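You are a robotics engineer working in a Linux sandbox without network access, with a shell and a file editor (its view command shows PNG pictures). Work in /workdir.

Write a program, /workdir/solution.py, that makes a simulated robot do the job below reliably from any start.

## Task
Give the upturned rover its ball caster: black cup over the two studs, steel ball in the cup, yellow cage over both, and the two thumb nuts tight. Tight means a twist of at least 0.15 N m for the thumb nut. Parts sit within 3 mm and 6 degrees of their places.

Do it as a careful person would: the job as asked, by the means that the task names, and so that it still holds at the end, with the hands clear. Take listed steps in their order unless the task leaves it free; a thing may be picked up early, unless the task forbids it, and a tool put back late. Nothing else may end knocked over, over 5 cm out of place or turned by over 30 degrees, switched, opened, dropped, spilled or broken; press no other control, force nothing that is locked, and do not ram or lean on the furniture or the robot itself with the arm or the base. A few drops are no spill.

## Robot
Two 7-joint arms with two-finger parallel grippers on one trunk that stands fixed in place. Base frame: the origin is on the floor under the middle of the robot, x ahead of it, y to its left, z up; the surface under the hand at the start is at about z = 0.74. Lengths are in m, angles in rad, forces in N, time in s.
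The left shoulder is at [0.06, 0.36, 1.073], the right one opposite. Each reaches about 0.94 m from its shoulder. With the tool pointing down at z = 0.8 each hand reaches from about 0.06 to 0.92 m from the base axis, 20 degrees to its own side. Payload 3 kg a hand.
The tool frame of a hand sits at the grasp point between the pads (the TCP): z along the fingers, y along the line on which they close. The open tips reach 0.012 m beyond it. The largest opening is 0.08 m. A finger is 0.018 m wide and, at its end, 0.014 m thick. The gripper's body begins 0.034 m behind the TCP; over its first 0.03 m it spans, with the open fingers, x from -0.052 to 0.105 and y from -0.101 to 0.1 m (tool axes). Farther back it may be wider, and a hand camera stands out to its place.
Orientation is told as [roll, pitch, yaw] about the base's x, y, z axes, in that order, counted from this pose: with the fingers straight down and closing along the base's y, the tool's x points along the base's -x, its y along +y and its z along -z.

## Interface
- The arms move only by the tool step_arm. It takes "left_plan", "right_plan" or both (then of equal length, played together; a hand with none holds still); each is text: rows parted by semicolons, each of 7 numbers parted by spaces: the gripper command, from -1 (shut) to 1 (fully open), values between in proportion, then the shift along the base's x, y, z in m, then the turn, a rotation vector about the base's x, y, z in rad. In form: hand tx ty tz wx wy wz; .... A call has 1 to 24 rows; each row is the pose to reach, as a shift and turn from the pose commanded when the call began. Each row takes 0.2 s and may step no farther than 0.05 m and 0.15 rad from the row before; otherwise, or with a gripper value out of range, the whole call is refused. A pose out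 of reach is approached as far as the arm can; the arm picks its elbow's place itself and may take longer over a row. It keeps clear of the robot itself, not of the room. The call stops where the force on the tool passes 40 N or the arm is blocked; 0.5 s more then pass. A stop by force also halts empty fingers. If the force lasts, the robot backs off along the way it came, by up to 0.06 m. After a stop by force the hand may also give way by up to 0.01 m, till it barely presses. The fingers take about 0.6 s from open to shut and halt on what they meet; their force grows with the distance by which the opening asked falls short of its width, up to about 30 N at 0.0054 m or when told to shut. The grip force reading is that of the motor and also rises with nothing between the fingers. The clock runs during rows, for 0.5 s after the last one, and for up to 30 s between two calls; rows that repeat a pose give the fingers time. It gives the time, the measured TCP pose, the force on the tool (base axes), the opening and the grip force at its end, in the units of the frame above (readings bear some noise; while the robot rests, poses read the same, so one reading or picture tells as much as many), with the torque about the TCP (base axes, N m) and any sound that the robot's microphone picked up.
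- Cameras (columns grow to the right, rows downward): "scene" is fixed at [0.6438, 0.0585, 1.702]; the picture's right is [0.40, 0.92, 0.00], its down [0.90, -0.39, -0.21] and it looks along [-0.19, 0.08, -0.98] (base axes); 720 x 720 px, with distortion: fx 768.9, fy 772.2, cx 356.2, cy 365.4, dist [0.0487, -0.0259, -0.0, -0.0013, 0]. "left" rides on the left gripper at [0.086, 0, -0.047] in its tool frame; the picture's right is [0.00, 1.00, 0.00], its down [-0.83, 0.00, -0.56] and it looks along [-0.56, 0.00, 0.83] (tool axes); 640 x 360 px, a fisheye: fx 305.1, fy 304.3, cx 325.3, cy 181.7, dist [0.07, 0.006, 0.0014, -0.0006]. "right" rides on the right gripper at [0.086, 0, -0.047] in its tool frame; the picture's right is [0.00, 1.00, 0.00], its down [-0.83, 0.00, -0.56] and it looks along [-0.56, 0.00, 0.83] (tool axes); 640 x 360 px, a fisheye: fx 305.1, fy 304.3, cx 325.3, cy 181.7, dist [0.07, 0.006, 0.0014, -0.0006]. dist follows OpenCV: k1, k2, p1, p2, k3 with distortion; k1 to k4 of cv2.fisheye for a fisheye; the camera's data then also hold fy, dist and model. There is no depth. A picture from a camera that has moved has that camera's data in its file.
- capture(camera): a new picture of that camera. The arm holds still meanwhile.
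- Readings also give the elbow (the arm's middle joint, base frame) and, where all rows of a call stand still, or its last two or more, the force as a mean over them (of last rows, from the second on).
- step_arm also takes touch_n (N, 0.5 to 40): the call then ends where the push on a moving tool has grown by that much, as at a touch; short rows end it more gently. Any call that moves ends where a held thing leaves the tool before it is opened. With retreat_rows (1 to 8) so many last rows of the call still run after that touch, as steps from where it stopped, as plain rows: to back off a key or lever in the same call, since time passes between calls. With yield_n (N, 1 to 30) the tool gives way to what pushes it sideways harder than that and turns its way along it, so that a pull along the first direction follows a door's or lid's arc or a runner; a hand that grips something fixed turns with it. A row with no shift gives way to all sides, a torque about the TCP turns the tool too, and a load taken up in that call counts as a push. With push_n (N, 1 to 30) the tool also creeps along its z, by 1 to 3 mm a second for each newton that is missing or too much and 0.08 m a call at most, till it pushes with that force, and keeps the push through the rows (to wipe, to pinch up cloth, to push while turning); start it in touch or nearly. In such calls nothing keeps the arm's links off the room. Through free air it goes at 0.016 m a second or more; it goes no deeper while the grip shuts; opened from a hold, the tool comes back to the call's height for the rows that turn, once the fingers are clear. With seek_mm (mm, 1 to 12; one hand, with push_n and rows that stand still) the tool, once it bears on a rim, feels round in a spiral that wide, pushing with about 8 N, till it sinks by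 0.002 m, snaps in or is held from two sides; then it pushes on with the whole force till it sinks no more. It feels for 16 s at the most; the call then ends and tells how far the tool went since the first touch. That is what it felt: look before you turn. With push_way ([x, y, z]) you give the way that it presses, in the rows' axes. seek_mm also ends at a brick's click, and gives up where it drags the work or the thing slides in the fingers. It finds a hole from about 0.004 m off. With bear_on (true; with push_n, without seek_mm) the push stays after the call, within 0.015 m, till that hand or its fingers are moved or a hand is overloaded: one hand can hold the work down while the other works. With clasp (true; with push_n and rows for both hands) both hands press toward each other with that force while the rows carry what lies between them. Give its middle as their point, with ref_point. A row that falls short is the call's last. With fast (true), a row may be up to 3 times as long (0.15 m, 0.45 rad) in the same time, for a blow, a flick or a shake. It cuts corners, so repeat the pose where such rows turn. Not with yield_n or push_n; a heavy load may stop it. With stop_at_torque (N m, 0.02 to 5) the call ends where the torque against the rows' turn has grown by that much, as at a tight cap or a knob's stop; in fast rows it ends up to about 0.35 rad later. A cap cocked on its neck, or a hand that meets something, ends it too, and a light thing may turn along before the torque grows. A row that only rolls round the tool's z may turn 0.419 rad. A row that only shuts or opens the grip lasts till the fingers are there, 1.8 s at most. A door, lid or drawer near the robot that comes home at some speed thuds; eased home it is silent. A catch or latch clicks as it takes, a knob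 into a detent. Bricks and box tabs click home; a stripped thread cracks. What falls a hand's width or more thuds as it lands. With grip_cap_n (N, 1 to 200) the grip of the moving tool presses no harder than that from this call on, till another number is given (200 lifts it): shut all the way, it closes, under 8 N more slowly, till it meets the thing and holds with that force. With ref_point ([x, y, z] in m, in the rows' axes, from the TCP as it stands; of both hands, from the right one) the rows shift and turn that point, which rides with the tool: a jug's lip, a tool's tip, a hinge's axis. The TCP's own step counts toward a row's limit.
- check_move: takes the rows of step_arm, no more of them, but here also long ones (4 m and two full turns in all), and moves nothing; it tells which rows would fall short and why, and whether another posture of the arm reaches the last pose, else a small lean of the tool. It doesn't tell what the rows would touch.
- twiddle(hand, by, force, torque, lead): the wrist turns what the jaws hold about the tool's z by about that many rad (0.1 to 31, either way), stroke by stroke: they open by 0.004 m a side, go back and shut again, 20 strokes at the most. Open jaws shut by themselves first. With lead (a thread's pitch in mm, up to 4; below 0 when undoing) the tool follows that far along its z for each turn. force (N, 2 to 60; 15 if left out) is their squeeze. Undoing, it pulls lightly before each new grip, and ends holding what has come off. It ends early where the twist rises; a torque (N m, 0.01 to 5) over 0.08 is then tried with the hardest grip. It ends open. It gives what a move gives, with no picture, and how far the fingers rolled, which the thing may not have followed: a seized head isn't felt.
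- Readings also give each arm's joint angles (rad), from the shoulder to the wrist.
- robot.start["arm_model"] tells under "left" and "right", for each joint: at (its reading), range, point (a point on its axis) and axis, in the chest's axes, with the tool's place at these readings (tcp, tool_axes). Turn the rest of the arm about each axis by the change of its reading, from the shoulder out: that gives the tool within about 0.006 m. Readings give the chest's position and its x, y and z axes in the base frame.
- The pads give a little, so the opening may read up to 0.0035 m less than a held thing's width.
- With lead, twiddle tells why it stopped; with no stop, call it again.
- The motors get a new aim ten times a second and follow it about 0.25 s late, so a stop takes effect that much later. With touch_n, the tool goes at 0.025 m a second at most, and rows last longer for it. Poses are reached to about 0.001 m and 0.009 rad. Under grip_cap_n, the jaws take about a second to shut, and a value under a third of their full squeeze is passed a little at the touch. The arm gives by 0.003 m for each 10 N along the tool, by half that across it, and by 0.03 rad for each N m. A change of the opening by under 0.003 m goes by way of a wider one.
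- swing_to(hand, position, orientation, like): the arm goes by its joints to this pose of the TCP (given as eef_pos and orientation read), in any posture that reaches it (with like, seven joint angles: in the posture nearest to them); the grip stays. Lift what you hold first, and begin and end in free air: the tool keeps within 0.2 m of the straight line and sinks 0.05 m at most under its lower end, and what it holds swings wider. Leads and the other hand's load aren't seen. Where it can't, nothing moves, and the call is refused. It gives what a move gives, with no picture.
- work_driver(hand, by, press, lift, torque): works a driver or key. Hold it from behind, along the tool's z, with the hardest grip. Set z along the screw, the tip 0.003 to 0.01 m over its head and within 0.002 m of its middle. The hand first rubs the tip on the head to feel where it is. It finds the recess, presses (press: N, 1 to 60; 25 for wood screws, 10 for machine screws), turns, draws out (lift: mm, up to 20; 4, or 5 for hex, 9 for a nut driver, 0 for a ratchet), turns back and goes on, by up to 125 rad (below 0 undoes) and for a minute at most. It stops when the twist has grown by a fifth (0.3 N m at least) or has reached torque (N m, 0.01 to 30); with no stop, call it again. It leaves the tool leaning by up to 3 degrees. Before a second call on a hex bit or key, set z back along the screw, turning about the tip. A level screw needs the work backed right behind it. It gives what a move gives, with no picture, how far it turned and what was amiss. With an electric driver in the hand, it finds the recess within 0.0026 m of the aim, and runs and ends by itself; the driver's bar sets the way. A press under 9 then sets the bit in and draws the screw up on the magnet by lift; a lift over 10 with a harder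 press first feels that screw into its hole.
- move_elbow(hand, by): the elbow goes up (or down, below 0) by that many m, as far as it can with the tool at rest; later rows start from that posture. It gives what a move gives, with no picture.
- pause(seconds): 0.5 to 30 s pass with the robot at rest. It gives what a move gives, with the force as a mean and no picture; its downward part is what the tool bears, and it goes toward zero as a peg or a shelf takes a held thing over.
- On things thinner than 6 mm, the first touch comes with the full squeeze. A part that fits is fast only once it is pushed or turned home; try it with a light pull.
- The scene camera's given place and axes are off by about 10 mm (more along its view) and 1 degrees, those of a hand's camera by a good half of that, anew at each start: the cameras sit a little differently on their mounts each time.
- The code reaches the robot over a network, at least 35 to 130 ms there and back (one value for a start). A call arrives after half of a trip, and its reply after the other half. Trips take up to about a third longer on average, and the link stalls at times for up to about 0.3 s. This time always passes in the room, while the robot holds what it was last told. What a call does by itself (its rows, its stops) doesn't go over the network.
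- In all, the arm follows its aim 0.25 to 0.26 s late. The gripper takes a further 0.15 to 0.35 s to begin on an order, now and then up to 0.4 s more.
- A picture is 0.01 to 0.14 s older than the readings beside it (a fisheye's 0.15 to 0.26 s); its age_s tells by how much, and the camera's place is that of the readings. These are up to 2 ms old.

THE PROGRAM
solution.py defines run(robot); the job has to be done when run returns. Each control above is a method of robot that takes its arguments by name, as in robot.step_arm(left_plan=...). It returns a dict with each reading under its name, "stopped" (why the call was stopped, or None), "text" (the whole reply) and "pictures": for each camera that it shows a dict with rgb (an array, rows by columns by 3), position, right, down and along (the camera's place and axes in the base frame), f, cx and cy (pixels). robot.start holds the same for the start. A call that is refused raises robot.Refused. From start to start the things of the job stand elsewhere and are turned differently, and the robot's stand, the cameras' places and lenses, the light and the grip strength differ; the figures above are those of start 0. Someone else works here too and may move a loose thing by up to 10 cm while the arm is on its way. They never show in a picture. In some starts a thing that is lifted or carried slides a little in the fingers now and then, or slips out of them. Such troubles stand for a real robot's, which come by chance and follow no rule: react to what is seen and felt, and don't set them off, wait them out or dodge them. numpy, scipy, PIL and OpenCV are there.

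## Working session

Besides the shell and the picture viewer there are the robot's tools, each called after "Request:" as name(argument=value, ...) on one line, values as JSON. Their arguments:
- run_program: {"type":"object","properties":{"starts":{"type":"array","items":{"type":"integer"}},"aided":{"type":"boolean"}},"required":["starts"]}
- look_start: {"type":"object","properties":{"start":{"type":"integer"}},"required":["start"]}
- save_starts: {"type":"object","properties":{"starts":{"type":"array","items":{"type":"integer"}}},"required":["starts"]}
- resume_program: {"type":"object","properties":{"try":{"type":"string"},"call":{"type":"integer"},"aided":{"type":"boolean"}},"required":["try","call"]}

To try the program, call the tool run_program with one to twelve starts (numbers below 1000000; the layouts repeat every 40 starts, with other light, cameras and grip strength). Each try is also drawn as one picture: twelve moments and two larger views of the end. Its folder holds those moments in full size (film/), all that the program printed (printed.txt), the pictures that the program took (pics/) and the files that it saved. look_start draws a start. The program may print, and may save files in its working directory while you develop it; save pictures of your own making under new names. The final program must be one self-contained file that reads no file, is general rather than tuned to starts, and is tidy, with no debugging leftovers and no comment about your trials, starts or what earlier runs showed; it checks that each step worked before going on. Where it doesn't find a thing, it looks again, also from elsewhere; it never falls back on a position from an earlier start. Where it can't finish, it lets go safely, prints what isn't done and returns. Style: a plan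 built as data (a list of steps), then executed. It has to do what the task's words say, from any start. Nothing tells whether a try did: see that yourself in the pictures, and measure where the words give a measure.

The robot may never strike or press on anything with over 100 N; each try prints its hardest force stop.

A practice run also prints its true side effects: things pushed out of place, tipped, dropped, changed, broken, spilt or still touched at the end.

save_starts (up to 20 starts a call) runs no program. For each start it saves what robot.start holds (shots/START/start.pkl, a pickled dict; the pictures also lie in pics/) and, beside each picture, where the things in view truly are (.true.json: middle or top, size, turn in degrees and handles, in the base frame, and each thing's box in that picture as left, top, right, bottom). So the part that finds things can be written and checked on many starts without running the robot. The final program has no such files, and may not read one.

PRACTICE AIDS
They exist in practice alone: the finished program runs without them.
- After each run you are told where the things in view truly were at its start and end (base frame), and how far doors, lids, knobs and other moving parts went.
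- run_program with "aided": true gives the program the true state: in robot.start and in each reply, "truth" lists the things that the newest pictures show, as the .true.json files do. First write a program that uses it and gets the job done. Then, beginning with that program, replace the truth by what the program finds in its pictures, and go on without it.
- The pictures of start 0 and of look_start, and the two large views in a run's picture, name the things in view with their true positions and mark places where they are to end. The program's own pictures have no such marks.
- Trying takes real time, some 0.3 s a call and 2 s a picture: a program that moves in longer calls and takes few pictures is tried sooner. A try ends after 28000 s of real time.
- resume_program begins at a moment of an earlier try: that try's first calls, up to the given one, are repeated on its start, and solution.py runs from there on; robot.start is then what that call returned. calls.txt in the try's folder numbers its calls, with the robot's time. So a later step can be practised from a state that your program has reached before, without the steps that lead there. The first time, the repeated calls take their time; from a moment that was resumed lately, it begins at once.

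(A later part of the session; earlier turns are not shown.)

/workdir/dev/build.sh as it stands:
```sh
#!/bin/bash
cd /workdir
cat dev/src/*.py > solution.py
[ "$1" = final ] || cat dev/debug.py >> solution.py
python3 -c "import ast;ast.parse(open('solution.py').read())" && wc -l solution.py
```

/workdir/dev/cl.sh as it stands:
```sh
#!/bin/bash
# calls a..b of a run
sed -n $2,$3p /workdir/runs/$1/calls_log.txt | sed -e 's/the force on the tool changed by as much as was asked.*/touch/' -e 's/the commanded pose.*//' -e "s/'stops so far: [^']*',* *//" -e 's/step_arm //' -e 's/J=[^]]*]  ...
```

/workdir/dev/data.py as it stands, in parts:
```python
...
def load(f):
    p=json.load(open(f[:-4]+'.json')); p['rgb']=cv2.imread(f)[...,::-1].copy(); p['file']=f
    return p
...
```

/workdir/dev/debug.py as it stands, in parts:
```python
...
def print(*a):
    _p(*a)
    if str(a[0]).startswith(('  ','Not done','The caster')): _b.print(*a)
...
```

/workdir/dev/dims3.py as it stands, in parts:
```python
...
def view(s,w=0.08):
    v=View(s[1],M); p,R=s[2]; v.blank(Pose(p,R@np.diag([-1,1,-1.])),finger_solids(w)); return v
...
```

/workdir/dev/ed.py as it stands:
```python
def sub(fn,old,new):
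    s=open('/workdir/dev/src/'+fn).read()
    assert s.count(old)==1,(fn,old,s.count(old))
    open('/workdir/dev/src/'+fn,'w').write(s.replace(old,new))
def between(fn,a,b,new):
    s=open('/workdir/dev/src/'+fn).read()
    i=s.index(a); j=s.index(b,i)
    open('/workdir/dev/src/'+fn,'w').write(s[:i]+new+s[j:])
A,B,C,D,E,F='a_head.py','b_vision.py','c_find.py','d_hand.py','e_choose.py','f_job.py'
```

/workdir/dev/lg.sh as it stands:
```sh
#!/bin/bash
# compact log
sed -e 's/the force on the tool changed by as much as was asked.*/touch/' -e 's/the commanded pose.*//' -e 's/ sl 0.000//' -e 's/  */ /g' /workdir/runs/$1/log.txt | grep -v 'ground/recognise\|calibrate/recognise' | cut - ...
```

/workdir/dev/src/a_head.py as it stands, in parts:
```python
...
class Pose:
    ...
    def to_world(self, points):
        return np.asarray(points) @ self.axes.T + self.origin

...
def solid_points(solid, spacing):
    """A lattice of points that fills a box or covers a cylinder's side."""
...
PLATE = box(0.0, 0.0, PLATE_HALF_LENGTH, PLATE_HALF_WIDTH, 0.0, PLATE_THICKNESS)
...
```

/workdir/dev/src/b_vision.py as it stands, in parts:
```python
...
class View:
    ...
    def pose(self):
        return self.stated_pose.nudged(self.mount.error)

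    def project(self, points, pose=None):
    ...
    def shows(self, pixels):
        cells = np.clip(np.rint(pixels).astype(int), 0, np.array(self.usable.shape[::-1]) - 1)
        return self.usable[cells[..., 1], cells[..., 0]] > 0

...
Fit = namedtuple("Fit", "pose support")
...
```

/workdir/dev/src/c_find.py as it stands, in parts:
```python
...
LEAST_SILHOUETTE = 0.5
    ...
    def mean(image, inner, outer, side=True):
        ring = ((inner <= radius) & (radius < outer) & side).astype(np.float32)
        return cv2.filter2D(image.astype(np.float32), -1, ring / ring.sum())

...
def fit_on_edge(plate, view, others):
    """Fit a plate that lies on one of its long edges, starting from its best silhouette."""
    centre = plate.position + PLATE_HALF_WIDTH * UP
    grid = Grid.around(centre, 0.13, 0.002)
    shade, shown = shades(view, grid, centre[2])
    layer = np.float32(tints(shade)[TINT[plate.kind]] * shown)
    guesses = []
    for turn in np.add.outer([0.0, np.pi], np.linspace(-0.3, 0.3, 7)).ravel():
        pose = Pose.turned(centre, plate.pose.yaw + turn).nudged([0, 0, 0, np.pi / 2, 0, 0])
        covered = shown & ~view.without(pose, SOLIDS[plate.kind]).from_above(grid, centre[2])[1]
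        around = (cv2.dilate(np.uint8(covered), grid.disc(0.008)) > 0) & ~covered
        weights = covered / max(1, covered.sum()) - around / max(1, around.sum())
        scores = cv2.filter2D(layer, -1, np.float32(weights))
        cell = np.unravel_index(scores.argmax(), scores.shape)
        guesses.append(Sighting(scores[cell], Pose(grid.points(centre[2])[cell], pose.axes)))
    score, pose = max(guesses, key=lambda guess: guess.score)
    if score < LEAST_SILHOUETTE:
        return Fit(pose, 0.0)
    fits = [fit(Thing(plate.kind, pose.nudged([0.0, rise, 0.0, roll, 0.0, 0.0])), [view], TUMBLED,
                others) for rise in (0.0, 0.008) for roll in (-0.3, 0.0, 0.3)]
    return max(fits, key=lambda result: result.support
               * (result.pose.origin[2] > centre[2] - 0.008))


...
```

```bash
cd /workdir && ls runs/025_start30 && head -5 runs/025_start30/calls.txt && grep -l "J=" runs/*/calls_log.txt; python3 - <<'E'
import pickle
s=pickle.load(open('/workdir/shots/0/start.pkl','rb'))
for h in ('left','right'):
    m=s['arm_model'][h]
    print(h, m if isinstance(m,list) else {k:(v if k!='joints' else [(j['at'],j['range']) for j in v]) for k,v in m.items()})
E
```

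```text
calls.txt
calls_log.txt
film
film.png
fits.pkl.gz
log.txt
pics
printed.txt
solution.py
1 1.8 s step_arm
2 3.7 s step_arm
3 3.8 s capture
4 11.6 s step_arm
5 12.7 s pause
runs/028_start33/calls_log.txt
runs/028_start34/calls_log.txt
runs/028_start35/calls_log.txt
left {'at': [0.01833, -0.56793, -0.02199, 2.51921, -0.01274, 1.19014, 0.00436], 'range': [[-2.86234, 2.86234], [-1.72788, 1.72788], [-2.86234, 2.86234], [0.10472, 3.03687], [-2.86234, 2.86234], [-0.57596, 3.12414], [-3.64774, 2.07694]], 'point': [[0.06, 0.36, 0.0], [0.06, 0.36, 0.0], [-0.1099, 0.3631, 0.2664], [-0.0404, 0.3637, 0.3108], [0.3468, 0.3629, 0.2447], [0.3468, 0.3629, 0.2447], [0.4348, 0.3625, 0.1377]], 'axis': [[0.0, 0.0, -1.0], [0.0184, 0.9998, 0.0], [0.5377, -0.0099, -0.8431], [-0.0002, 0.9999, -0.0118], [-0.9284, 0.0043, 0.3715], [0.0046, 1.0, 0.0], [0.0, 0.0, 1.0]], 'slides': [False, False, False, False, False, False, False], 'tcp': [0.4348, 0.3625, 0.0377], 'tool_axes': [[-1.0, 0.0001, 0.0], [0.0001, 1.0, 0.0], [0.0, 0.0, -1.0]]}
right {'at': [0.39776, 0.03281, 0.07051, 1.93714, -0.00262, 1.17181, 0.46949], 'range': [[-2.86234, 2.86234], [-1.72788, 1.72788], [-2.86234, 2.86234], [0.10472, 3.03687], [-2.86234, 2.86234], [-0.57596, 3.12414], [-3.64774, 2.07694]], 'point': [[0.06, -0.36, 0.0], [0.06, -0.36, 0.0], [0.0696, -0.356, 0.3158], [0.1432, -0.3188, 0.3131], [0.4874, -0.1444, 0.2399], [0.4874, -0.1444, 0.2399], [0.5659, -0.1046, 0.1329]], 'axis': [[0.0, 0.0, 1.0], [-0.3874, 0.9219, 0.0], [0.0303, 0.0127, 0.9995], [-0.4514, 0.8923, 0.0023], [0.8218, 0.4167, -0.3886], [-0.4523, 0.8919, 0.0], [-0.0001, -0.0001, -1.0]], 'slides': [False, False, False, False, False, False, False], 'tcp': [0.5659, -0.1046, 0.0329], 'tool_axes': [[-1.0, 0.0002, 0.0001], [0.0002, 1.0, -0.0001], [-0.0001, -0.0001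, -1.0]]}
```

```bash
cd /workdir/dev && python3 - <<'E'
from ed import *
sub(C,'''    if score < LEAST_SILHOUETTE:
        return Fit(pose, 0.0)
''','''    in_picture = view.shows(view.project(pose.to_world(solid_points(PLATE, 0.02))))
    if score < LEAST_SILHOUETTE or in_picture.mean() < 0.8:
        return Fit(pose, 0.0)
''')
E
./build.sh; cd ..; for r in 028_start33 028_start34 028_start35; do echo $r; grep -o '#[0-9]* t=[0-9.]* .*\(left\|right\) rows.* J=\[[^]]*\]' runs/$r/calls_log.txt | sed -e 's/step_arm.*} //' -e 's/ F=.* J=/ J=/' | awk 'NR%12==1' | cut -c1-200 | head -14; done
```

```text
2139 solution.py
028_start33
#1 t=2.0 left rows=7 p=[0.379, 0.4189, 1.0809] o=[-0.003, -0.002, -0.002] J=[-0.019, -0.738, -0.15, 2.705, -0.105, 1.169, -0.091]
#32 t=50.1 left rows=8 p=[0.548, 0.203, 0.8798] o=[0.002, 0.295, -1.366] J=[0.225, 0.278, 0.148, 2.224, -0.389, 0.846, -0.707]
#52 t=81.9 left rows=20 p=[0.7084, 0.251, 0.9508] o=[0.886, 0.428, -1.931] J=[0.407, 0.469, -0.175, 2.278, 0.255, -0.55, -2.129]
#66 t=113.6 left rows=6 p=[0.7054, 0.2491, 0.9041] o=[-1.939, 0.949, -0.047] J=[0.927, 1.723, -1.234, 1.874, -2.855, 2.346, 0.808]
#94 t=141.2 left rows=16 p=[0.6834, 0.2543, 0.928] o=[-1.876, 0.867, -0.075] J=[0.922, 1.726, -1.276, 1.918, -2.85, 2.47, 0.784]
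#126 t=173.3 left rows=14 p=[0.6453, 0.267, 0.9559] o=[-1.77, 0.794, -0.033] J=[0.956, 1.726, -1.328, 2.054, -2.852, 2.601, 0.763]
#158 t=205.2 left rows=14 p=[0.6109, 0.2802, 0.9828] o=[-1.686, 0.729, -0.018] J=[0.967, 1.726, -1.382, 2.159, -2.85, 2.726, 0.757]
#190 t=237.2 left rows=13 p=[0.5938, 0.2871, 0.9966] o=[-1.651, 0.691, -0.024] J=[0.962, 1.731, -1.41, 2.196, -2.833, 2.796, 0.761]
028_start34
#1 t=1.6 left rows=5 p=[0.3793, 0.4195, 1.0785] o=[-0.004, -0.004, 0.0] J=[-0.066, -0.733, -0.108, 2.71, -0.075, 1.159, -0.117]
#32 t=47.8 left rows=7 p=[0.3924, 0.2342, 0.8792] o=[-0.004, 0.298, -1.405] J=[0.236, -0.099, 0.202, 2.742, -0.351, 0.702, -0.677]
#52 t=83.8 left rows=20 p=[0.6022, 0.2701, 0.9501] o=[1.557, 1.319, -1.012] J=[-0.648, 0.583, 1.091, 2.505, -2.342, 1.744, -0.332]
#67 t=120.2 right rows=13 p=[0.6471, -0.1132, 0.9623] o=[-0.003, 0.394, 0.396] J=[0.311, 0.635, 0.119, 1.386, -0.065, 1.518, 0.04]
#94 t=176.4 right rows=9 p=[0.419, -0.1612, 0.914] o=[-0.007, 0.407, 0.51] J=[0.314, 0.068, 0.195, 2.384, -0.021, 1.096, 0.014]
#118 t=220.6 left rows=7 p=[0.6387, 0.2986, 1.0218] o=[-0.005, 0.405, -0.114] J=[-0.504, 0.511, 0.752, 1.592, -0.281, 1.58, 0.195]
#144 t=268.6 left rows=19 p=[0.5733, 0.25, 0.8786] o=[0.002, 0.602, -2.518] J=[-0.712, 0.382, 0.981, 2.384, -1.548, 0.723, -1.011]
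#158 t=296.1 left rows=3 p=[0.613, 0.3065, 0.8794] o=[0.002, -0.297, 1.045] J=[-0.326, 0.332, 0.456, 2.234, -0.761, 0.623, 1.777]
#178 t=326.2 left rows=1 p=[0.6649, -0.141, 0.8389] o=[0.003, 0.003, -1.885] J=[0.297, 1.257, 0.829, 0.918, -0.841, 1.241, -0.92]
028_start35
#1 t=2.0 left rows=7 p=[0.3799, 0.4194, 1.08] o=[-0.002, -0.004, 0.0] J=[-0.063, -0.733, -0.11, 2.707, -0.079, 1.162, -0.113]
#32 t=49.2 left rows=8 p=[0.5189, 0.2427, 0.8799] o=[-0.002, 0.297, -1.307] J=[0.15, 0.187, 0.162, 2.358, -0.389, 0.805, -0.695]
#52 t=85.5 left rows=20 p=[0.6537, 0.2421, 0.9502] o=[1.573, 1.323, -1.026] J=[-0.428, 0.588, 0.897, 2.325, -2.337, 1.639, -0.356]
#66 t=99.6 left rows=2 p=[0.6537, 0.2411, 0.9263] o=[-1.234, 0.873, 1.813] J=[0.164, 0.283, 0.08, 2.363, -2.855, 0.88, -0.831]
#88 t=119.4 left rows=20 p=[0.6537, 0.2411, 0.9263] o=[-1.234, 0.873, 1.813] J=[0.164, 0.283, 0.08, 2.363, -2.855, 0.88, -0.831]
#110 t=139.1 left rows=20 p=[0.6537, 0.2411, 0.9263] o=[-1.234, 0.873, 1.813] J=[0.164, 0.283, 0.08, 2.363, -2.855, 0.88, -0.831]
#132 t=158.9 left rows=20 p=[0.6537, 0.2411, 0.9263] o=[-1.234, 0.873, 1.813] J=[0.164, 0.283, 0.08, 2.363, -2.855, 0.88, -0.831]
#154 t=178.8 left rows=20 p=[0.6537, 0.2411, 0.9263] o=[-1.234, 0.873, 1.813] J=[0.164, 0.283, 0.08, 2.363, -2.855, 0.88, -0.831]
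#176 t=198.5 left rows=20 p=[0.6537, 0.2411, 0.9263] o=[-1.234, 0.873, 1.813] J=[0.164, 0.283, 0.08, 2.363, -2.855, 0.88, -0.831]
#198 t=218.4 left rows=20 p=[0.6537, 0.2411, 0.9263] o=[-1.234, 0.873, 1.813] J=[0.164, 0.283, 0.08, 2.363, -2.855, 0.88, -0.831]
#220 t=238.1 left rows=20 p=[0.6537, 0.2411, 0.9263] o=[-1.234, 0.873, 1.813] J=[0.164, 0.283, 0.08, 2.363, -2.855, 0.88, -0.831]
```

Request:
run_program(starts=[30,34,37,29,35,25,16,38], aided=true)

```text
start 30: the program ran to its end; ended at 596 s after 346 calls; force stops 0; side effects: none; picture: runs/029_start30/film.png
truly, at the start (base frame, m): upturned rover middle [0.631, -0.11, 0.787], turned 98.0 degrees; caster cup middle [0.689, 0.23, 0.757], turned 105.0 degrees; steel ball middle [0.706, 0.034, 0.753], turned 34.0 degrees; caster cage middle [0.598, 0.25, 0.763], turned -90.0 degrees; thumb nut middle [0.765, 0.158, 0.746], turned 52.0 degrees; thumb nut middle [0.522, 0.186, 0.746], turned 147.0 degrees; caster parts board middle [0.64, 0.21, 0.745], turned -90.0 degrees; nine-hole beam middle [0.81, -0.31, 0.745], turned -28.0 degrees; model wheel middle [0.844, -0.15, 0.755], turned -58.0 degrees; thirty-six-tooth gear middle [0.84, -0.39, 0.743], turned -90.0 degrees; wheels tray middle [0.87, -0.15, 0.76], turned -90.0 degrees; model wheel middle [0.896, -0.21, 0.755], turned -62.0 degrees
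truly, at the end (base frame, m): upturned rover middle [0.63, -0.12, 0.787], turned 101.0 degrees; caster cup middle [0.686, -0.108, 0.802], turned 102.0 degrees; steel ball middle [0.686, -0.108, 0.822], turned -49.0 degrees; caster cage middle [0.686, -0.108, 0.814], turned -78.0 degrees; thumb nut middle [0.696, -0.159, 0.808], turned 63.0 degrees; thumb nut middle [0.675, -0.057, 0.808], turned 44.0 degrees
truly, parts that move: main mouse second button slides from 0 (shut) to 1 (open) mm: -0 at the start, -0 to -0 on the way, -0 at the end; main mouse wheel turns from 0 (shut) to 360 (open) degrees: -0 at the start, -0 to -0 on the way, -0 at the end; main mouse main button slides from 0 (shut) to 1 (open) mm: -0 at the start, -0 to -0 on the way, -0 at the end; tower power button slides from 0 (shut) to 2 (open) mm: -0 at the start, -0 to -0 on the way, -0 at the end
  the first nut holds against 0.35 N m, 0.1 mm above the cage
  the second nut holds against 0.37 N m, -0.2 mm above the cage
The caster is fitted and both nuts are tight.

start 34: the program ran to its end; ended at 602 s after 347 calls; force stops 0; side effects: none; picture: runs/029_start34/film.png
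truly, at the start (base frame, m): upturned rover middle [0.612, -0.124, 0.787], turned 72.0 degrees; caster cup middle [0.602, 0.271, 0.757], turned -166.0 degrees; steel ball middle [0.554, 0.177, 0.758], turned -7.0 degrees; caster cage middle [0.475, 0.285, 0.758], turned 89.0 degrees; thumb nut middle [0.713, 0.197, 0.746], turned -88.0 degrees; thumb nut middle [0.635, 0.042, 0.746], turned -168.0 degrees; caster parts board middle [0.59, 0.21, 0.745], turned -90.0 degrees; nine-hole beam middle [0.76, -0.31, 0.745], turned -28.0 degrees; model wheel middle [0.794, -0.15, 0.755], turned -58.0 degrees; memory stick middle [0.734, 0.384, 0.744], turned -70.0 degrees; wheels tray middle [0.82, -0.15, 0.76], turned -90.0 degrees; model wheel middle [0.846, -0.21, 0.755], turned -62.0 degrees; programming lead plug middle [0.731, 0.619, 0.968], turned -90.0 degrees; thirty-six-tooth gear middle [0.79, -0.39, 0.743], turned -90.0 degrees; fifteen-hole beam middle [0.778, 0.284, 0.749], turned -88.0 degrees; main mouse middle [0.616, 0.574, 0.761], turned -48.0 degrees
truly, at the end (base frame, m): upturned rover middle [0.609, -0.13, 0.787], turned 68.0 degrees; caster cup middle [0.662, -0.15, 0.802], turned 69.0 degrees; steel ball middle [0.662, -0.15, 0.822], turned 75.0 degrees; caster cage middle [0.662, -0.15, 0.814], turned 69.0 degrees; thumb nut middle [0.68, -0.102, 0.808], turned 154.0 degrees; thumb nut middle [0.642, -0.199, 0.808], turned 11.0 degrees; main mouse middle [0.616, 0.574, 0.761], turned -48.0 degrees; hard mouse pad middle [0.587, 0.593, 0.741], turned -87.0 degrees; main mouse second button middle [0.646, 0.581, 0.767], slid to -0.0 (shut 0.0, open 0.001)
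truly, parts that move: main mouse main button slides from 0 (shut) to 1 (open) mm: -0 at the start, -0 to -0 on the way, -0 at the end; main mouse second button slides from 0 (shut) to 1 (open) mm: -0 at the start, -0 to -0 on the way, -0 at the end; main mouse wheel turns from 0 (shut) to 360 (open) degrees: -0 at the start, -0 to -0 on the way, -0 at the end; tower power button slides from 0 (shut) to 2 (open) mm: -0 at the start, -0 to -0 on the way, -0 at the end
  the first nut stopped 3.2 mm from its seat; lining it up again
  the first nut holds against 0.25 N m, 0.1 mm above the cage
  the second nut holds against 0.36 N m, 0.1 mm above the cage
The caster is fitted and both nuts are tight.

start 37: the program ran to its end; ended at 921 s after 595 calls; force stops 0; side effects: caster nut1 on the floor; picture: runs/029_start37/film.png
truly, at the start (base frame, m): upturned rover middle [0.647, -0.088, 0.787], turned -87.0 degrees; caster cup middle [0.793, -0.104, 0.752], turned -104.0 degrees; steel ball middle [0.696, 0.117, 0.758], turned -84.0 degrees; caster cage middle [0.648, 0.25, 0.763], turned -90.0 degrees; thumb nut middle [0.752, 0.259, 0.751], turned 135.0 degrees; thumb nut middle [0.571, 0.184, 0.746], turned 49.0 degrees; caster parts board middle [0.69, 0.21, 0.745], turned -90.0 degrees; memory stick middle [0.834, 0.384, 0.744], turned -70.0 degrees
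truly, at the end (base frame, m): upturned rover middle [0.646, -0.087, 0.787], turned -86.0 degrees; caster cup middle [0.589, -0.091, 0.802], turned 94.0 degrees; steel ball middle [0.589, -0.091, 0.822], turned -18.0 degrees; caster cage middle [0.59, -0.091, 0.814], turned -86.0 degrees; thumb nut middle [0.587, -0.038, 0.808], turned 38.0 degrees; thumb nut middle [0.366, 0.088, 0.006], turned -122.0 degrees
truly, parts that move: main mouse second button slides from 0 (shut) to 1 (open) mm: -0 at the start, -0 to -0 on the way, -0 at the end; main mouse wheel turns from 0 (shut) to 360 (open) degrees: -0 at the start, -0 to -0 on the way, -0 at the end; main mouse main button slides from 0 (shut) to 1 (open) mm: -0 at the start, -0 to -0 on the way, -0 at the end; generator crank turns from 0 (shut) to 360 (open) degrees: -0 at the start, -0 to -0 on the way, -0 at the end; kitchen scale tare button slides from 0 (shut) to 2 (open) mm: -0 at the start, -0 to -0 on the way, -0 at the end; tower power button slides from 0 (shut) to 2 (open) mm: -0 at the start, -0 to -0 on the way, -0 at the end; eject button slides from 0 (shut) to 2 (open) mm: -0 at the start, -0 to -0 on the way, -0 at the end; disc tray slides from 0 (shut) to 140 (open) mm: 0 at the start, 0 to 0 on the way, 0 at the end
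  the nut slipped out
  the first nut holds against 0.32 N m, -0.1 mm above the cage
  no nut is to be seen
  no nut is to be seen
  no nut is to be seen
  no nut is to be seen
  no nut is to be seen
  no nut is to be seen
  no nut is to be seen
  no nut is to be seen
Not done: put the second nut on its stud; tighten the second nut

start 29: the program ran to its end; ended at 734 s after 414 calls; force stops 0; side effects: none; picture: runs/029_start29/film.png
truly, at the start (base frame, m): upturned rover middle [0.669, -0.022, 0.787], turned -98.0 degrees; caster cup middle [0.69, 0.293, 0.757], turned -101.0 degrees; steel ball middle [0.523, 0.3, 0.753], turned 86.0 degrees; caster cage middle [0.626, 0.3, 0.763], turned -93.0 degrees; thumb nut middle [0.538, 0.086, 0.746], turned 112.0 degrees; thumb nut middle [0.533, 0.033, 0.746], turned -44.0 degrees; caster parts board middle [0.665, 0.258, 0.745], turned -93.0 degrees; eject button middle [0.791, 0.571, 1.014], slid to -0.0 (shut 0.0, open 0.002); fifteen-hole beam middle [0.828, 0.334, 0.749], turned -88.0 degrees; memory stick middle [0.784, 0.434, 0.744], turned -70.0 degrees; forty-tooth gear middle [0.83, 0.179, 0.747], turned -126.0 degrees; eleven-hole beam middle [0.856, 0.34, 0.749], turned -91.0 degrees; nine-hole beam middle [0.81, -0.26, 0.745], turned -28.0 degrees; model wheel middle [0.844, -0.1, 0.755], turned -58.0 degrees; beams tray middle [0.87, 0.34, 0.76], turned -90.0 degrees; twenty-four-tooth gear middle [0.83, 0.12, 0.747], turned -50.0 degrees
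truly, at the end (base frame, m): upturned rover middle [0.669, -0.016, 0.787], turned -97.0 degrees; caster cup middle [0.613, -0.009, 0.802], turned -97.0 degrees; steel ball middle [0.613, -0.009, 0.822], turned 81.0 degrees; caster cage middle [0.613, -0.009, 0.814], turned 83.0 degrees; thumb nut middle [0.619, 0.043, 0.808], turned 17.0 degrees; thumb nut middle [0.607, -0.06, 0.808], turned 175.0 degrees
truly, parts that move: eject button slides from 0 (shut) to 2 (open) mm: -0 at the start, -0 to -0 on the way, -0 at the end; main mouse second button slides from 0 (shut) to 1 (open) mm: -0 at the start, -0 to -0 on the way, -0 at the end; main mouse wheel turns from 0 (shut) to 360 (open) degrees: -0 at the start, -0 to -0 on the way, -0 at the end; main mouse main button slides from 0 (shut) to 1 (open) mm: -0 at the start, -0 to -0 on the way, -0 at the end
  the cage slipped out
  the cage slipped out
  the nut slipped out
  the first nut holds against 0.30 N m, -0.1 mm above the cage
  the second nut holds against 0.31 N m, 0.0 mm above the cage
The caster is fitted and both nuts are tight.

start 35: the program ran to its end; ended at 528 s after 300 calls; force stops 0; side effects: none; picture: runs/029_start35/film.png
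truly, at the start (base frame, m): upturned rover middle [0.649, -0.071, 0.787], turned 148.0 degrees; caster cup middle [0.654, 0.242, 0.757], turned 89.0 degrees; steel ball middle [0.769, 0.329, 0.753], turned 69.0 degrees; caster cage middle [0.598, 0.3, 0.763], turned -90.0 degrees; thumb nut middle [0.753, 0.159, 0.746], turned -45.0 degrees; thumb nut middle [0.516, 0.165, 0.746], turned -104.0 degrees; eject button middle [0.791, 0.571, 1.014], slid to -0.0 (shut 0.0, open 0.002); model wheel middle [0.844, -0.1, 0.755], turned -58.0 degrees; nine-hole beam middle [0.81, -0.26, 0.745], turned -28.0 degrees; caster parts board middle [0.64, 0.26, 0.745], turned -90.0 degrees; wheels tray middle [0.87, -0.1, 0.76], turned -90.0 degrees; model wheel middle [0.896, -0.16, 0.755], turned -62.0 degrees; disc tray middle [0.858, 0.632, 1.036], slid to 0.0 (shut 0.0, open 0.14); programming lead plug middle [0.781, 0.669, 0.968], turned -90.0 degrees; model wheel middle [0.896, -0.04, 0.755], turned -52.0 degrees; thirty-six-tooth gear middle [0.84, -0.34, 0.743], turned -90.0 degrees
truly, at the end (base frame, m): upturned rover middle [0.651, -0.07, 0.787], turned 147.0 degrees; caster cup middle [0.681, -0.024, 0.802], turned -33.0 degrees; steel ball middle [0.681, -0.024, 0.822], turned -8.0 degrees; caster cage middle [0.681, -0.023, 0.814], turned -33.0 degrees; thumb nut middle [0.725, -0.051, 0.808], turned -95.0 degrees; thumb nut middle [0.638, 0.005, 0.808], turned -160.0 degrees
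truly, parts that move: eject button slides from 0 (shut) to 2 (open) mm: -0 at the start, -0 to -0 on the way, -0 at the end; disc tray slides from 0 (shut) to 140 (open) mm: 0 at the start, 0 to 0 on the way, 0 at the end; main mouse second button slides from 0 (shut) to 1 (open) mm: -0 at the start, -0 to -0 on the way, -0 at the end; main mouse wheel turns from 0 (shut) to 360 (open) degrees: -0 at the start, -0 to -0 on the way, -0 at the end; main mouse main button slides from 0 (shut) to 1 (open) mm: -0 at the start, -0 to -0 on the way, -0 at the end
  the first nut holds against 0.25 N m, 0.2 mm above the cage
  the second nut holds against 0.25 N m, 0.2 mm above the cage
The caster is fitted and both nuts are tight.

start 25: the program ran to its end; ended at 607 s after 353 calls; force stops 0; side effects: none; picture: runs/029_start25/film.png
truly, at the start (base frame, m): upturned rover middle [0.676, -0.033, 0.787], turned -82.0 degrees; caster cup middle [0.659, 0.325, 0.757], turned -92.0 degrees; steel ball middle [0.541, 0.062, 0.753], turned -101.0 degrees; caster cage middle [0.569, 0.328, 0.763], turned -92.0 degrees; thumb nut middle [0.739, 0.324, 0.746], turned 74.0 degrees; thumb nut middle [0.542, 0.224, 0.751], turned 9.0 degrees; nine-hole beam middle [0.81, -0.26, 0.745], turned -28.0 degrees; caster parts board middle [0.61, 0.287, 0.745], turned -92.0 degrees; model wheel middle [0.844, -0.1, 0.755], turned -58.0 degrees; thirty-six-tooth gear middle [0.84, -0.34, 0.743], turned -90.0 degrees; wheels tray middle [0.87, -0.1, 0.76], turned -90.0 degrees; model wheel middle [0.896, -0.16, 0.755], turned -62.0 degrees; model wheel middle [0.896, -0.04, 0.755], turned -52.0 degrees; thirty-six-tooth gear middle [0.83, 0.061, 0.747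], turned -78.0 degrees; generator crank middle [0.913, -0.5, 0.823], turned to -0.0 degrees (shut 0.0, open 360.0); eject button middle [0.791, 0.571, 1.014], slid to -0.0 (shut 0.0, open 0.002)
truly, at the end (base frame, m): upturned rover middle [0.676, -0.031, 0.787], turned -84.0 degrees; caster cup middle [0.62, -0.037, 0.802], turned -84.0 degrees; steel ball middle [0.62, -0.037, 0.822], turned -95.0 degrees; caster cage middle [0.621, -0.037, 0.814], turned -84.0 degrees; thumb nut middle [0.626, -0.088, 0.808], turned -33.0 degrees; thumb nut middle [0.615, 0.016, 0.808], turned -97.0 degrees; caster parts board middle [0.61, 0.287, 0.745], turned -92.0 degrees; eject button middle [0.791, 0.571, 1.014], slid to -0.0 (shut 0.0, open 0.002)
truly, parts that move: generator crank turns from 0 (shut) to 360 (open) degrees: -0 at the start, -0 to -0 on the way, -0 at the end; eject button slides from 0 (shut) to 2 (open) mm: -0 at the start, -0 to -0 on the way, -0 at the end; main mouse second button slides from 0 (shut) to 1 (open) mm: -0 at the start, -0 to -0 on the way, -0 at the end; main mouse wheel turns from 0 (shut) to 360 (open) degrees: -0 at the start, -0 to -0 on the way, -0 at the end; main mouse main button slides from 0 (shut) to 1 (open) mm: -0 at the start, -0 to -0 on the way, -0 at the end; tower power button slides from 0 (shut) to 2 (open) mm: -0 at the start, -0 to -0 on the way, -0 at the end
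  the first nut holds against 0.25 N m, 0.0 mm above the cage
  the second nut holds against 0.26 N m, 0.0 mm above the cage
The caster is fitted and both nuts are tight.

start 16: the program ran to its end; ended at 906 s after 595 calls; force stops 0; side effects: none; picture: runs/029_start16/film.png
truly, at the start (base frame, m): upturned rover middle [0.632, -0.167, 0.787], turned 100.0 degrees; caster cup middle [0.755, 0.224, 0.752], turned 87.0 degrees; steel ball middle [0.505, 0.207, 0.753], turned -43.0 degrees; caster cage middle [0.651, 0.233, 0.763], turned 4.0 degrees; thumb nut middle [0.588, -0.013, 0.746], turned 121.0 degrees; thumb nut middle [0.652, -0.006, 0.746], turned -101.0 degrees; caster parts board middle [0.64, 0.21, 0.745], turned -90.0 degrees; eject button middle [0.791, 0.521, 1.014], slid to -0.0 (shut 0.0, open 0.002)
truly, at the end (base frame, m): upturned rover middle [0.63, -0.177, 0.787], turned 95.0 degrees; caster cup middle [0.686, -0.171, 0.802], turned 96.0 degrees; steel ball middle [0.686, -0.171, 0.822], turned 23.0 degrees; caster cage middle [0.686, -0.171, 0.814], turned 96.0 degrees; thumb nut middle [0.69, -0.224, 0.808], turned -105.0 degrees; thumb nut middle [0.681, -0.12, 0.808], turned -109.0 degrees
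truly, parts that move: eject button slides from 0 (shut) to 2 (open) mm: -0 at the start, -0 to -0 on the way, -0 at the end; generator crank turns from 0 (shut) to 360 (open) degrees: -0 at the start, -0 to -0 on the way, -0 at the end; main mouse second button slides from 0 (shut) to 1 (open) mm: -0 at the start, -0 to -0 on the way, -0 at the end; main mouse wheel turns from 0 (shut) to 360 (open) degrees: -0 at the start, -0 to -0 on the way, -0 at the end
  the first nut holds against 0.23 N m, -0.0 mm above the cage
  the second nut is not tight
  the second nut holds against 0.23 N m, -0.1 mm above the cage
The caster is fitted and both nuts are tight.

start 38: the program ran to its end; ended at 622 s after 350 calls; force stops 0; side effects: none; picture: runs/029_start38/film.png
truly, at the start (base frame, m): upturned rover middle [0.703, -0.03, 0.787], turned -3.0 degrees; caster cup middle [0.767, 0.351, 0.757], turned -88.0 degrees; steel ball middle [0.585, 0.157, 0.753], turned -65.0 degrees; caster cage middle [0.678, 0.347, 0.763], turned -88.0 degrees; thumb nut middle [0.786, 0.104, 0.746], turned -103.0 degrees; thumb nut middle [0.638, 0.128, 0.746], turned -67.0 degrees; caster parts board middle [0.721, 0.309, 0.745], turned -88.0 degrees; nine-hole beam middle [0.86, -0.21, 0.745], turned -28.0 degrees; memory stick middle [0.834, 0.484, 0.744], turned -70.0 degrees; fifteen-hole beam middle [0.878, 0.384, 0.749], turned -88.0 degrees
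truly, at the end (base frame, m): upturned rover middle [0.698, -0.033, 0.787], turned -5.0 degrees; caster cup middle [0.694, -0.089, 0.802], turned -5.0 degrees; steel ball middle [0.694, -0.089, 0.822], turned -24.0 degrees; caster cage middle [0.694, -0.089, 0.814], turned -5.0 degrees; thumb nut middle [0.745, -0.093, 0.808], turned -11.0 degrees; thumb nut middle [0.642, -0.084, 0.808], turned -24.0 degrees
truly, parts that move: main mouse second button slides from 0 (shut) to 1 (open) mm: -0 at the start, -0 to -0 on the way, -0 at the end; main mouse wheel turns from 0 (shut) to 360 (open) degrees: -0 at the start, -0 to -0 on the way, -0 at the end; main mouse main button slides from 0 (shut) to 1 (open) mm: -0 at the start, -0 to -0 on the way, -0 at the end
  the first nut holds against 0.25 N m, 0.0 mm above the cage
  the second nut holds against 0.31 N m, 0.1 mm above the cage
The caster is fitted and both nuts are tight.
```

```bash
cd /workdir && dev/lg.sh 029_start37 190 | sed -n '1,200p' | grep -n "first nut\|slipped" ; dev/lg.sh 029_start37 190 | awk '/put the first nut/{f=1} f' | head -50
```

```text
39:put the first nut on its stud
44: the nut slipped out
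54:tighten the first nut
58: the first nut holds against 0.32 N m, -0.1 mm above the cage
put the first nut on its stud
 fit recognise/recognise nut ['179l'] sup 0.96 at [0.5714 0.1829 0.7424] yaw -0.000 moved [-0.3 0.1 -0.1] err [ 0.4 -1.1 2.4]
 grasp #129 nut left cost 0.7 crowd 0.7 yaw -0.00 lean -0.00 direct True
 fit fetch/pick nut ['179l', '188l'] sup 0.78 at [0.5715 0.1828 0.7405] yaw 0.000 moved [ 0.1 -0.1 -1.9] err [ 0.5 -1.2 0.5]
 #139 t=194.5 ['heard: thud']
 the nut slipped out
 fit trim_rover/rover_in rover ['202l'] sup 0.90 at [ 0.5908 -0.0915 0.79 ] yaw -1.511 moved [-0.1 0.4 0. ] err [-0.3 -0.5 0. ]
 fit recognise/recognise nut ['212l'] sup 0.84 at [0.7532 0.2571 0.7422] yaw -0.000 moved [-0.4 0.1 -0.3] err [ 1.2 -1.9 -2.8]
 fit tilted/fit_on_rim nut ['212l'] sup 0.45 at [0.7589 0.2569 0.7543] yaw -3.139 sl 1.571 moved [ 5.4 -0. 11.8] err [ 6.9 -2.1 9.3]
 grasp #153 nut left cost 0.6 crowd 0.6 yaw -0.26 lean -0.00 direct True
 fit fetch/pick nut ['212l', '219l'] sup 0.70 at [0.7522 0.2574 0.7454] yaw 0.000 moved [-0.9 0.3 3.2] err [ 0.2 -1.6 0.4]
 fit measure_grip/fit_in_hand nut ['229l'] sup 0.55 at [ 0.5878 -0.0373 0.8627] yaw -1.507 sl 0.010 moved [0.1 0.7 1. ] err [-0.2 -0.3 0.7]
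 fit trim_rover/rover_in rover ['229l'] sup 0.88 at [ 0.5909 -0.0916 0.79 ] yaw -1.510 moved [ 0.1 -0.2 0. ] err [-0.2 -0.7 0. ]
 #170 t=236.5 ["stopped in row 7 (left hand): touch
== #172 t=238.6
tighten the first nut
 fit trim_rover/rover_in rover ['240l'] sup 0.93 at [ 0.5906 -0.0916 0.79 ] yaw -1.508 moved [-0.3 0.1 0. ] err [ 0.5 -0.7 0. ]
 #232 t=377.0 ['stopped in row 5 (left hand): the torque grew by the amount asked; 
 #244 t=391.2 ["stopped in row 10 (left hand): touch
 the first nut holds against 0.32 N m, -0.1 mm above the cage
== #245 t=392.1
put the second nut on its stud
 fit trim_rover/rover_in rover ['394l'] sup 0.81 at [ 0.5899 -0.0912 0.79 ] yaw -1.508 moved [-0.6 0.3 0. ] err [-0.2 -0.3 0. ]
 fit recognise/recognise rover ['408r'] sup 0.83 at [ 0.5902 -0.09 0.79 ] yaw -1.502 moved [0.7 1.2 0. ] err [0.1 0.9 0. ]
 no nut is to be seen
 fit trim_rover/rover_in rover ['461r'] sup 0.85 at [ 0.5903 -0.0905 0.79 ] yaw -1.504 moved [ 0.1 -0.5 -0. ] err [ 0.1 0.4 -0. ]
 fit recognise/recognise rover ['471r'] sup 0.80 at [ 0.5904 -0.09 0.79 ] yaw -1.502 moved [1. 1. 0.] err [0.3 0.9 0. ]
 no nut is to be seen
 fit trim_rover/rover_in rover ['528r'] sup 0.84 at [ 0.5903 -0.0903 0.79 ] yaw -1.502 moved [-0.1 -0.4 -0. ] err [ 0.2 0.6 -0. ]
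 fit recognise/recognise rover ['538r'] sup 0.82 at [ 0.5905 -0.0901 0.79 ] yaw -1.502 moved [1.1 0.8 0. ] err [0.4 0.8 0. ]
 no nut is to be seen
 fit trim_rover/rover_in rover ['596r'] sup 0.84 at [ 0.5901 -0.0904 0.79 ] yaw -1.501 moved [-0.5 -0.3 -0. ] err [-0.1 0.5 -0. ]
 fit recognise/recognise rover ['606r'] sup 0.85 at [ 0.5903 -0.0901 0.79 ] yaw -1.502 moved [0.9 0.9 0. ] err [0.2 0.8 0. ]
 no nut is to be seen
 fit trim_rover/rover_in rover ['659r'] sup 0.88 at [ 0.5902 -0.0904 0.79 ] yaw -1.503 moved [-0.1 -0.3 -0. ] err [ 0. 0.5 -0. ]
 fit recognise/recognise rover ['668r'] sup 0.83 at [ 0.5905 -0.0901 0.79 ] yaw -1.502 moved [1.1 0.8 0. ] err [0.3 0.8 0. ]
 no nut is to be seen
 fit trim_rover/rover_in rover ['722r'] sup 0.93 at [ 0.5899 -0.0904 0.79 ] yaw -1.503 moved [-0.6 -0.3 -0. ] err [-0.2 0.5 -0. ]
 fit recognise/recognise rover ['732r'] sup 0.83 at [ 0.5905 -0.0899 0.79 ] yaw -1.502 moved [1. 1.1 0. ] err [0.4 1. 0. ]
 no nut is to be seen
 fit trim_rover/rover_in rover ['786r'] sup 0.92 at [ 0.5902 -0.0903 0.79 ] yaw -1.503 moved [-0.4 -0.4 -0. ] err [ 0. 0.6 -0. ]
 fit recognise/recognise rover ['796r'] sup 0.82 at [ 0.5903 -0.09 0.79 ] yaw -1.502 moved [1.1 0.8 0. ] err [0.2 0.9 0. ]
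 no nut is to be seen
 fit trim_rover/rover_in rover ['855r'] sup 0.84 at [ 0.5902 -0.0903 0.79 ] yaw -1.503 moved [-0.1 -0.2 -0. ] err [ 0. 0.6 -0. ]
 fit recognise/recognise rover ['865r'] sup 0.83 at [ 0.5904 -0.0898 0.79 ] yaw -1.502 moved [1. 1.1 0. ] err [0.3 1.1 0. ]
 no nut is to be seen
== #592 t=915.9
let go
== #594 t=918.3
leave the rover where it stood
```

View /workdir/runs/029_start37/film.png

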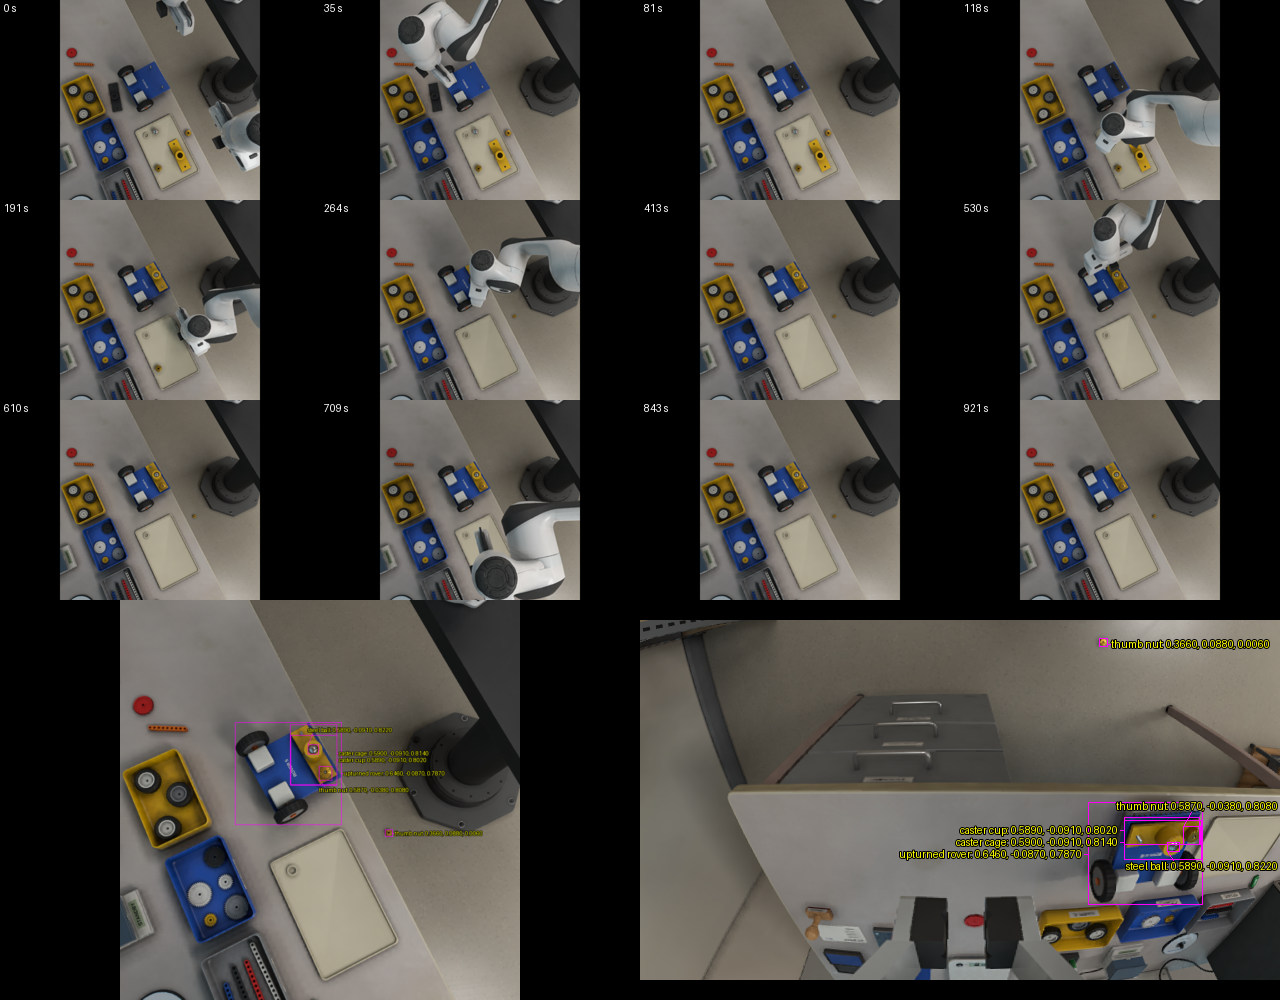

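```bash
cd /workdir && dev/cl.sh 029_start37 130 143 230; echo; grep -n "slipped\|thud" runs/029_start29/log.txt | cut -c1-200; dev/lg.sh 029_start29 170 | awk '/put the cage/{f=1} f' | head -50
```

```text
#130 t=181.2 {} right rows=1 p=[0.3805, -0.4192, 1.0771] o=[0.002, -0.002, -0.002] F=[-0.1, -0.1, 0.5] T=[-0.01, 0.05, -0.03] w=0.0371 []
#131 t=183.0 {} left rows=6 p=[0.571, 0.1831, 0.8801] o=[-0.005, -0.002, 0.002] F=[0.9, -1.1, 0.1] T=[-0.01, 0.01, 0.0] w=0.0356 []
#132 t=187.1 {'touch_n': 4.0} left rows=18 p=[0.5711, 0.1836, 0.7905] o=[-0.005, 0.0, -0.002] F=[0.3, -0.5, -0.2] T=[-0.03, 0.0, 0.0] w=0.0356 []
#135 t=189.2 {} left rows=1 p=[0.5709, 0.1832, 0.7892] o=[0.004, -0.004, -0.001] F=[-0.4, -0.7, -0.5] T=[0.02, 0.0, -0.01] w=0.0356 []
#136 t=191.3 {'touch_n': 4.0} left rows=8 p=[0.5708, 0.1825, 0.7537] o=[0.004, -0.004, -0.001] F=[0.1, 0.2, -0.3] T=[0.0, -0.05, -0.02] w=0.0356 []
#137 t=192.3 {} left rows=1 p=[0.5707, 0.1826, 0.7537] o=[0.004, -0.004, -0.001] F=[-0.1, -0.1, -0.3] T=[0.04, -0.01, 0.0] w=0.0249 []
#138 t=193.2 {} left rows=1 p=[0.5707, 0.1827, 0.7656] o=[0.004, -0.004, 0.0] F=[0.5, 0.5, 0.4] T=[0.01, -0.03, -0.03] w=0.0249 []
#139 t=194.5 {} left rows=4 p=[0.5727, 0.1815, 0.8797] o=[0.004, -0.004, -0.001] F=[-0.8, 0.8, 0.0] T=[0.0, 0.01, 0.0] w=0.0001 ['heard: thud']
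#141 t=197.0 {} left rows=1 p=[0.5727, 0.1813, 0.8798] o=[0.004, -0.004, -0.001] F=[-0.2, 0.6, -0.4] T=[0.01, 0.03, 0.03] w=0.0081 []
#143 t=198.8 {} right rows=1 p=[0.38, -0.4202, 1.0798] o=[0.002, -0.002, -0.002] F=[0.1, 0.2, 0.1] T=[0.01, -0.01, -0.03] w=0.0371 []

44:  the cage slipped out
55:  the cage slipped out
78:  the nut slipped out
put the cage over both
 fit recognise/recognise cage ['137l'] sup 0.99 at [0.6265 0.3002 0.7447] yaw 1.511 moved [-0.5 0.1 2.2] err [ 0.5 0.2 -0.3]
 fit recognise/recognise nut ['137l'] sup 0.75 at [0.5337 0.0326 0.7394] yaw -0.000 moved [-1. -4. -3.1] err [ 0.7 -0.4 -0.6]
 fit recognise/recognise nut ['137l'] sup 0.86 at [0.5387 0.0856 0.7396] yaw -0.000 moved [-0.7 -2.7 -2.9] err [ 0.7 -0.4 -0.4]
 grasp #93 cage left cost 0.2 crowd 0.0 yaw -1.63 lean -0.00 direct True
 fit fetch/pick cage ['137l', '146l'] sup 0.83 at [0.6265 0.3002 0.7448] yaw 1.512 moved [-0. 0.1 0. ] err [ 0.5 0.2 -0.2]
 #102 t=154.3 ['stopped in row 3 (left hand): the held thing left the tool; 
 the cage slipped out
 fit trim_rover/rover_in rover ['161l'] sup 0.89 at [ 0.6142 -0.0136 0.79 ] yaw -1.716 moved [-0.1 0.3 0. ] err [ 0.7 0.6 -0. ]
 fit fell_into_place/shows_in_place cage ['161l'] sup 0.44 at [ 0.6141 -0.0146 0.795 ] yaw -1.718 sl 0.049 moved [-0.1 -1. -1.1] err [ -5.9 -314.6 50. ]
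 fit recognise/recognise rover ['170r'] sup 0.85 at [ 0.6124 -0.0141 0.79 ] yaw -1.719 moved [ 0.4 -0.8 0. ] err [-1.1 0.1 0. ]
 fit recognise/recognise cage ['181l'] sup 1.00 at [0.6208 0.3002 0.7448] yaw 1.545 moved [-0.6 -0. 2.3] err [ 0.8 0.2 -0.2]
 fit tilted/fit_propped cage ['181l'] sup 1.00 at [0.6208 0.3002 0.7451] yaw 1.545 sl 0.006 moved [-0.6 -0. 2.6] err [0.8 0.2 0.1]
 fit tilted/fit_on_edge cage ['181l'] sup 0.47 at [0.6034 0.3099 0.7767] yaw 1.538 sl 1.725 moved [-18.1 9.6 34.2] err [-16.6 9.9 31.7]
 fit recognise/recognise nut ['181l'] sup 0.87 at [0.534 0.0327 0.7392] yaw -0.000 moved [-0.8 -4. -3.3] err [ 1. -0.3 -0.8]
 fit recognise/recognise nut ['181l'] sup 0.83 at [0.5389 0.0855 0.7393] yaw -0.000 moved [-0.5 -3. -3.2] err [ 0.9 -0.5 -0.7]
 grasp #117 cage left cost 0.2 crowd 0.0 yaw -1.60 lean -0.00 direct True
 fit fetch/pick cage ['181l', '192l'] sup 0.82 at [0.6206 0.3003 0.745 ] yaw 1.546 sl 0.001 moved [-0.2 0. 0.1] err [ 0.6 0.3 -0. ]
 the cage slipped out
 fit trim_rover/rover_in rover ['206l'] sup 0.89 at [ 0.6141 -0.0137 0.79 ] yaw -1.716 moved [1.7 0.4 0. ] err [0.6 0.5 0. ]
 fit fell_into_place/shows_in_place cage ['206l'] sup 0.45 at [ 0.614 -0.0147 0.7942] yaw -1.717 sl 0.063 moved [-0.1 -1. -1.9] err [ -25. -309.7 49.2]
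 fit recognise/recognise rover ['215r'] sup 0.85 at [ 0.6125 -0.014 0.79 ] yaw -1.719 moved [ 0.4 -0.7 0. ] err [-1.1 0.2 0. ]
 fit recognise/recognise cage ['226l'] sup 1.00 at [0.64 0.2956 0.7448] yaw 1.377 moved [-0.6 -0.1 2.3] err [ 1. 0.6 -0.2]
 fit tilted/fit_propped cage ['226l'] sup 1.00 at [0.64 0.2955 0.745 ] yaw 1.377 sl 0.003 moved [-0.6 -0.1 2.5] err [ 1. 0.5 -0. ]
 fit tilted/fit_on_edge cage ['226l'] sup 0.00 at [0.6225 0.2976 0.7632] yaw 1.414 sl 1.571 moved [-18. 2. 20.7] err [-16.5 2.6 18.2]
 fit recognise/recognise nut ['226l'] sup 0.83 at [0.534 0.0331 0.7393] yaw -0.000 moved [-0.9 -3.9 -3.2] err [ 1. 0.1 -0.7]
 fit recognise/recognise nut ['226l'] sup 0.86 at [0.5386 0.0855 0.7389] yaw -0.000 moved [-1.1 -3.2 -3.6] err [ 0.6 -0.5 -1.1]
 grasp #141 cage left cost 0.2 crowd 0.0 yaw 1.38 lean 0.00 direct True
 fit fetch/pick cage ['226l', '236l'] sup 0.86 at [0.6399 0.2956 0.7447] yaw 1.376 sl 0.002 moved [-0. 0. -0.1] err [ 0.9 0.6 -0.3]
 fit measure_grip/fit_in_hand cage ['251l'] sup 0.97 at [ 0.6139 -0.0135 0.8567] yaw -1.716 sl 0.003 moved [0.9 0.9 0.4] err [ 0.9 0.5 -0.3]
 fit trim_rover/rover_in rover ['251l'] sup 0.83 at [ 0.6144 -0.0131 0.79 ] yaw -1.717 moved [2. 0.9 0. ] err [0.9 1.1 0. ]
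 #159 t=260.2 ["stopped in row 14 (left hand): touch
 fit trim_rover/rover_in rover ['263l'] sup 0.85 at [ 0.6143 -0.0134 0.79 ] yaw -1.716 moved [-0.2 -0.3 0. ] err [0.7 0.8 0. ]
 fit install/shows_in_place cage ['263l'] sup 0.87 at [ 0.6134 -0.0136 0.7964] yaw -1.717 sl 0.003 moved [-0.9 -0.2 0.3] err [0.4 0.4 0.4]
== #163 t=263.5
put the first nut on its stud
 fit recognise/recognise nut ['267l'] sup 0.93 at [0.5336 0.033 0.742 ] yaw -0.000 moved [-0.2 0.2 -0.5] err [0.6 0. 2. ]
 fit fetch/rover_in rover ['267l'] sup 0.88 at [ 0.6145 -0.0137 0.79 ] yaw -1.717 moved [ 0.2 -0.3 0. ] err [1. 0.5 0. ]
 fit recognise/recognise nut ['267l'] sup 0.94 at [0.5387 0.0859 0.7405] yaw -0.000 moved [ 0.1 0. -2. ] err [ 0.7 -0.1 0.5]
 grasp #166 nut left cost 4.6 crowd 4.6 yaw -0.26 lean -0.00 direct True
 fit fetch/pick nut ['267l', '275l'] sup 0.68 at [0.5338 0.0332 0.74 ] yaw 0.000 moved [ 0.2 0.2 -2. ] err [0.8 0.2 0. ]
 the nut slipped out
 fit trim_rover/rover_in rover ['289l'] sup 0.83 at [ 0.6145 -0.0134 0.79 ] yaw -1.718 moved [0.2 0. 0. ] err [0.9 0.8 0. ]
 fit recognise/recognise nut ['300l'] sup 0.88 at [0.5389 0.086 0.7421] yaw -0.000 moved [-0.1 0.2 -0.4] err [ 0.9 -0. 2.1]
 fit tilted/fit_on_rim nut ['300l'] sup 0.37 at [0.5456 0.0784 0.7551] yaw -0.844 sl 1.571 moved [ 6.5 -7.3 12.6] err [ 7.6 -7.6 15.1]
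 fit fetch/rover_in rover ['300l'] sup 0.92 at [ 0.6147 -0.0138 0.79 ] yaw -1.717 moved [ 0.2 -0.4 -0. ] err [1.1 0.4 0. ]
 grasp #188 nut left cost 0.5 crowd 0.5 yaw -0.26 lean -0.00 direct True
 fit fetch/pick nut ['300l', '307l'] sup 0.80 at [0.539 0.0859 0.7397] yaw 0.000 moved [ 0.1 -0.1 -2.4] err [ 1. -0.1 -0.3]
 fit measure_grip/fit_in_hand nut ['318l'] sup 0.52 at [0.623 0.0382 0.8661] yaw -1.712 sl 0.014 moved [0.7 0.9 0.7] err [ 1. -0.8 -0.9]
 fit trim_rover/rover_in rover ['318l'] sup 0.89 at [ 0.6145 -0.0133 0.79 ] yaw -1.716 moved [0.1 0.1 0. ] err [1. 0.9 0. ]
```

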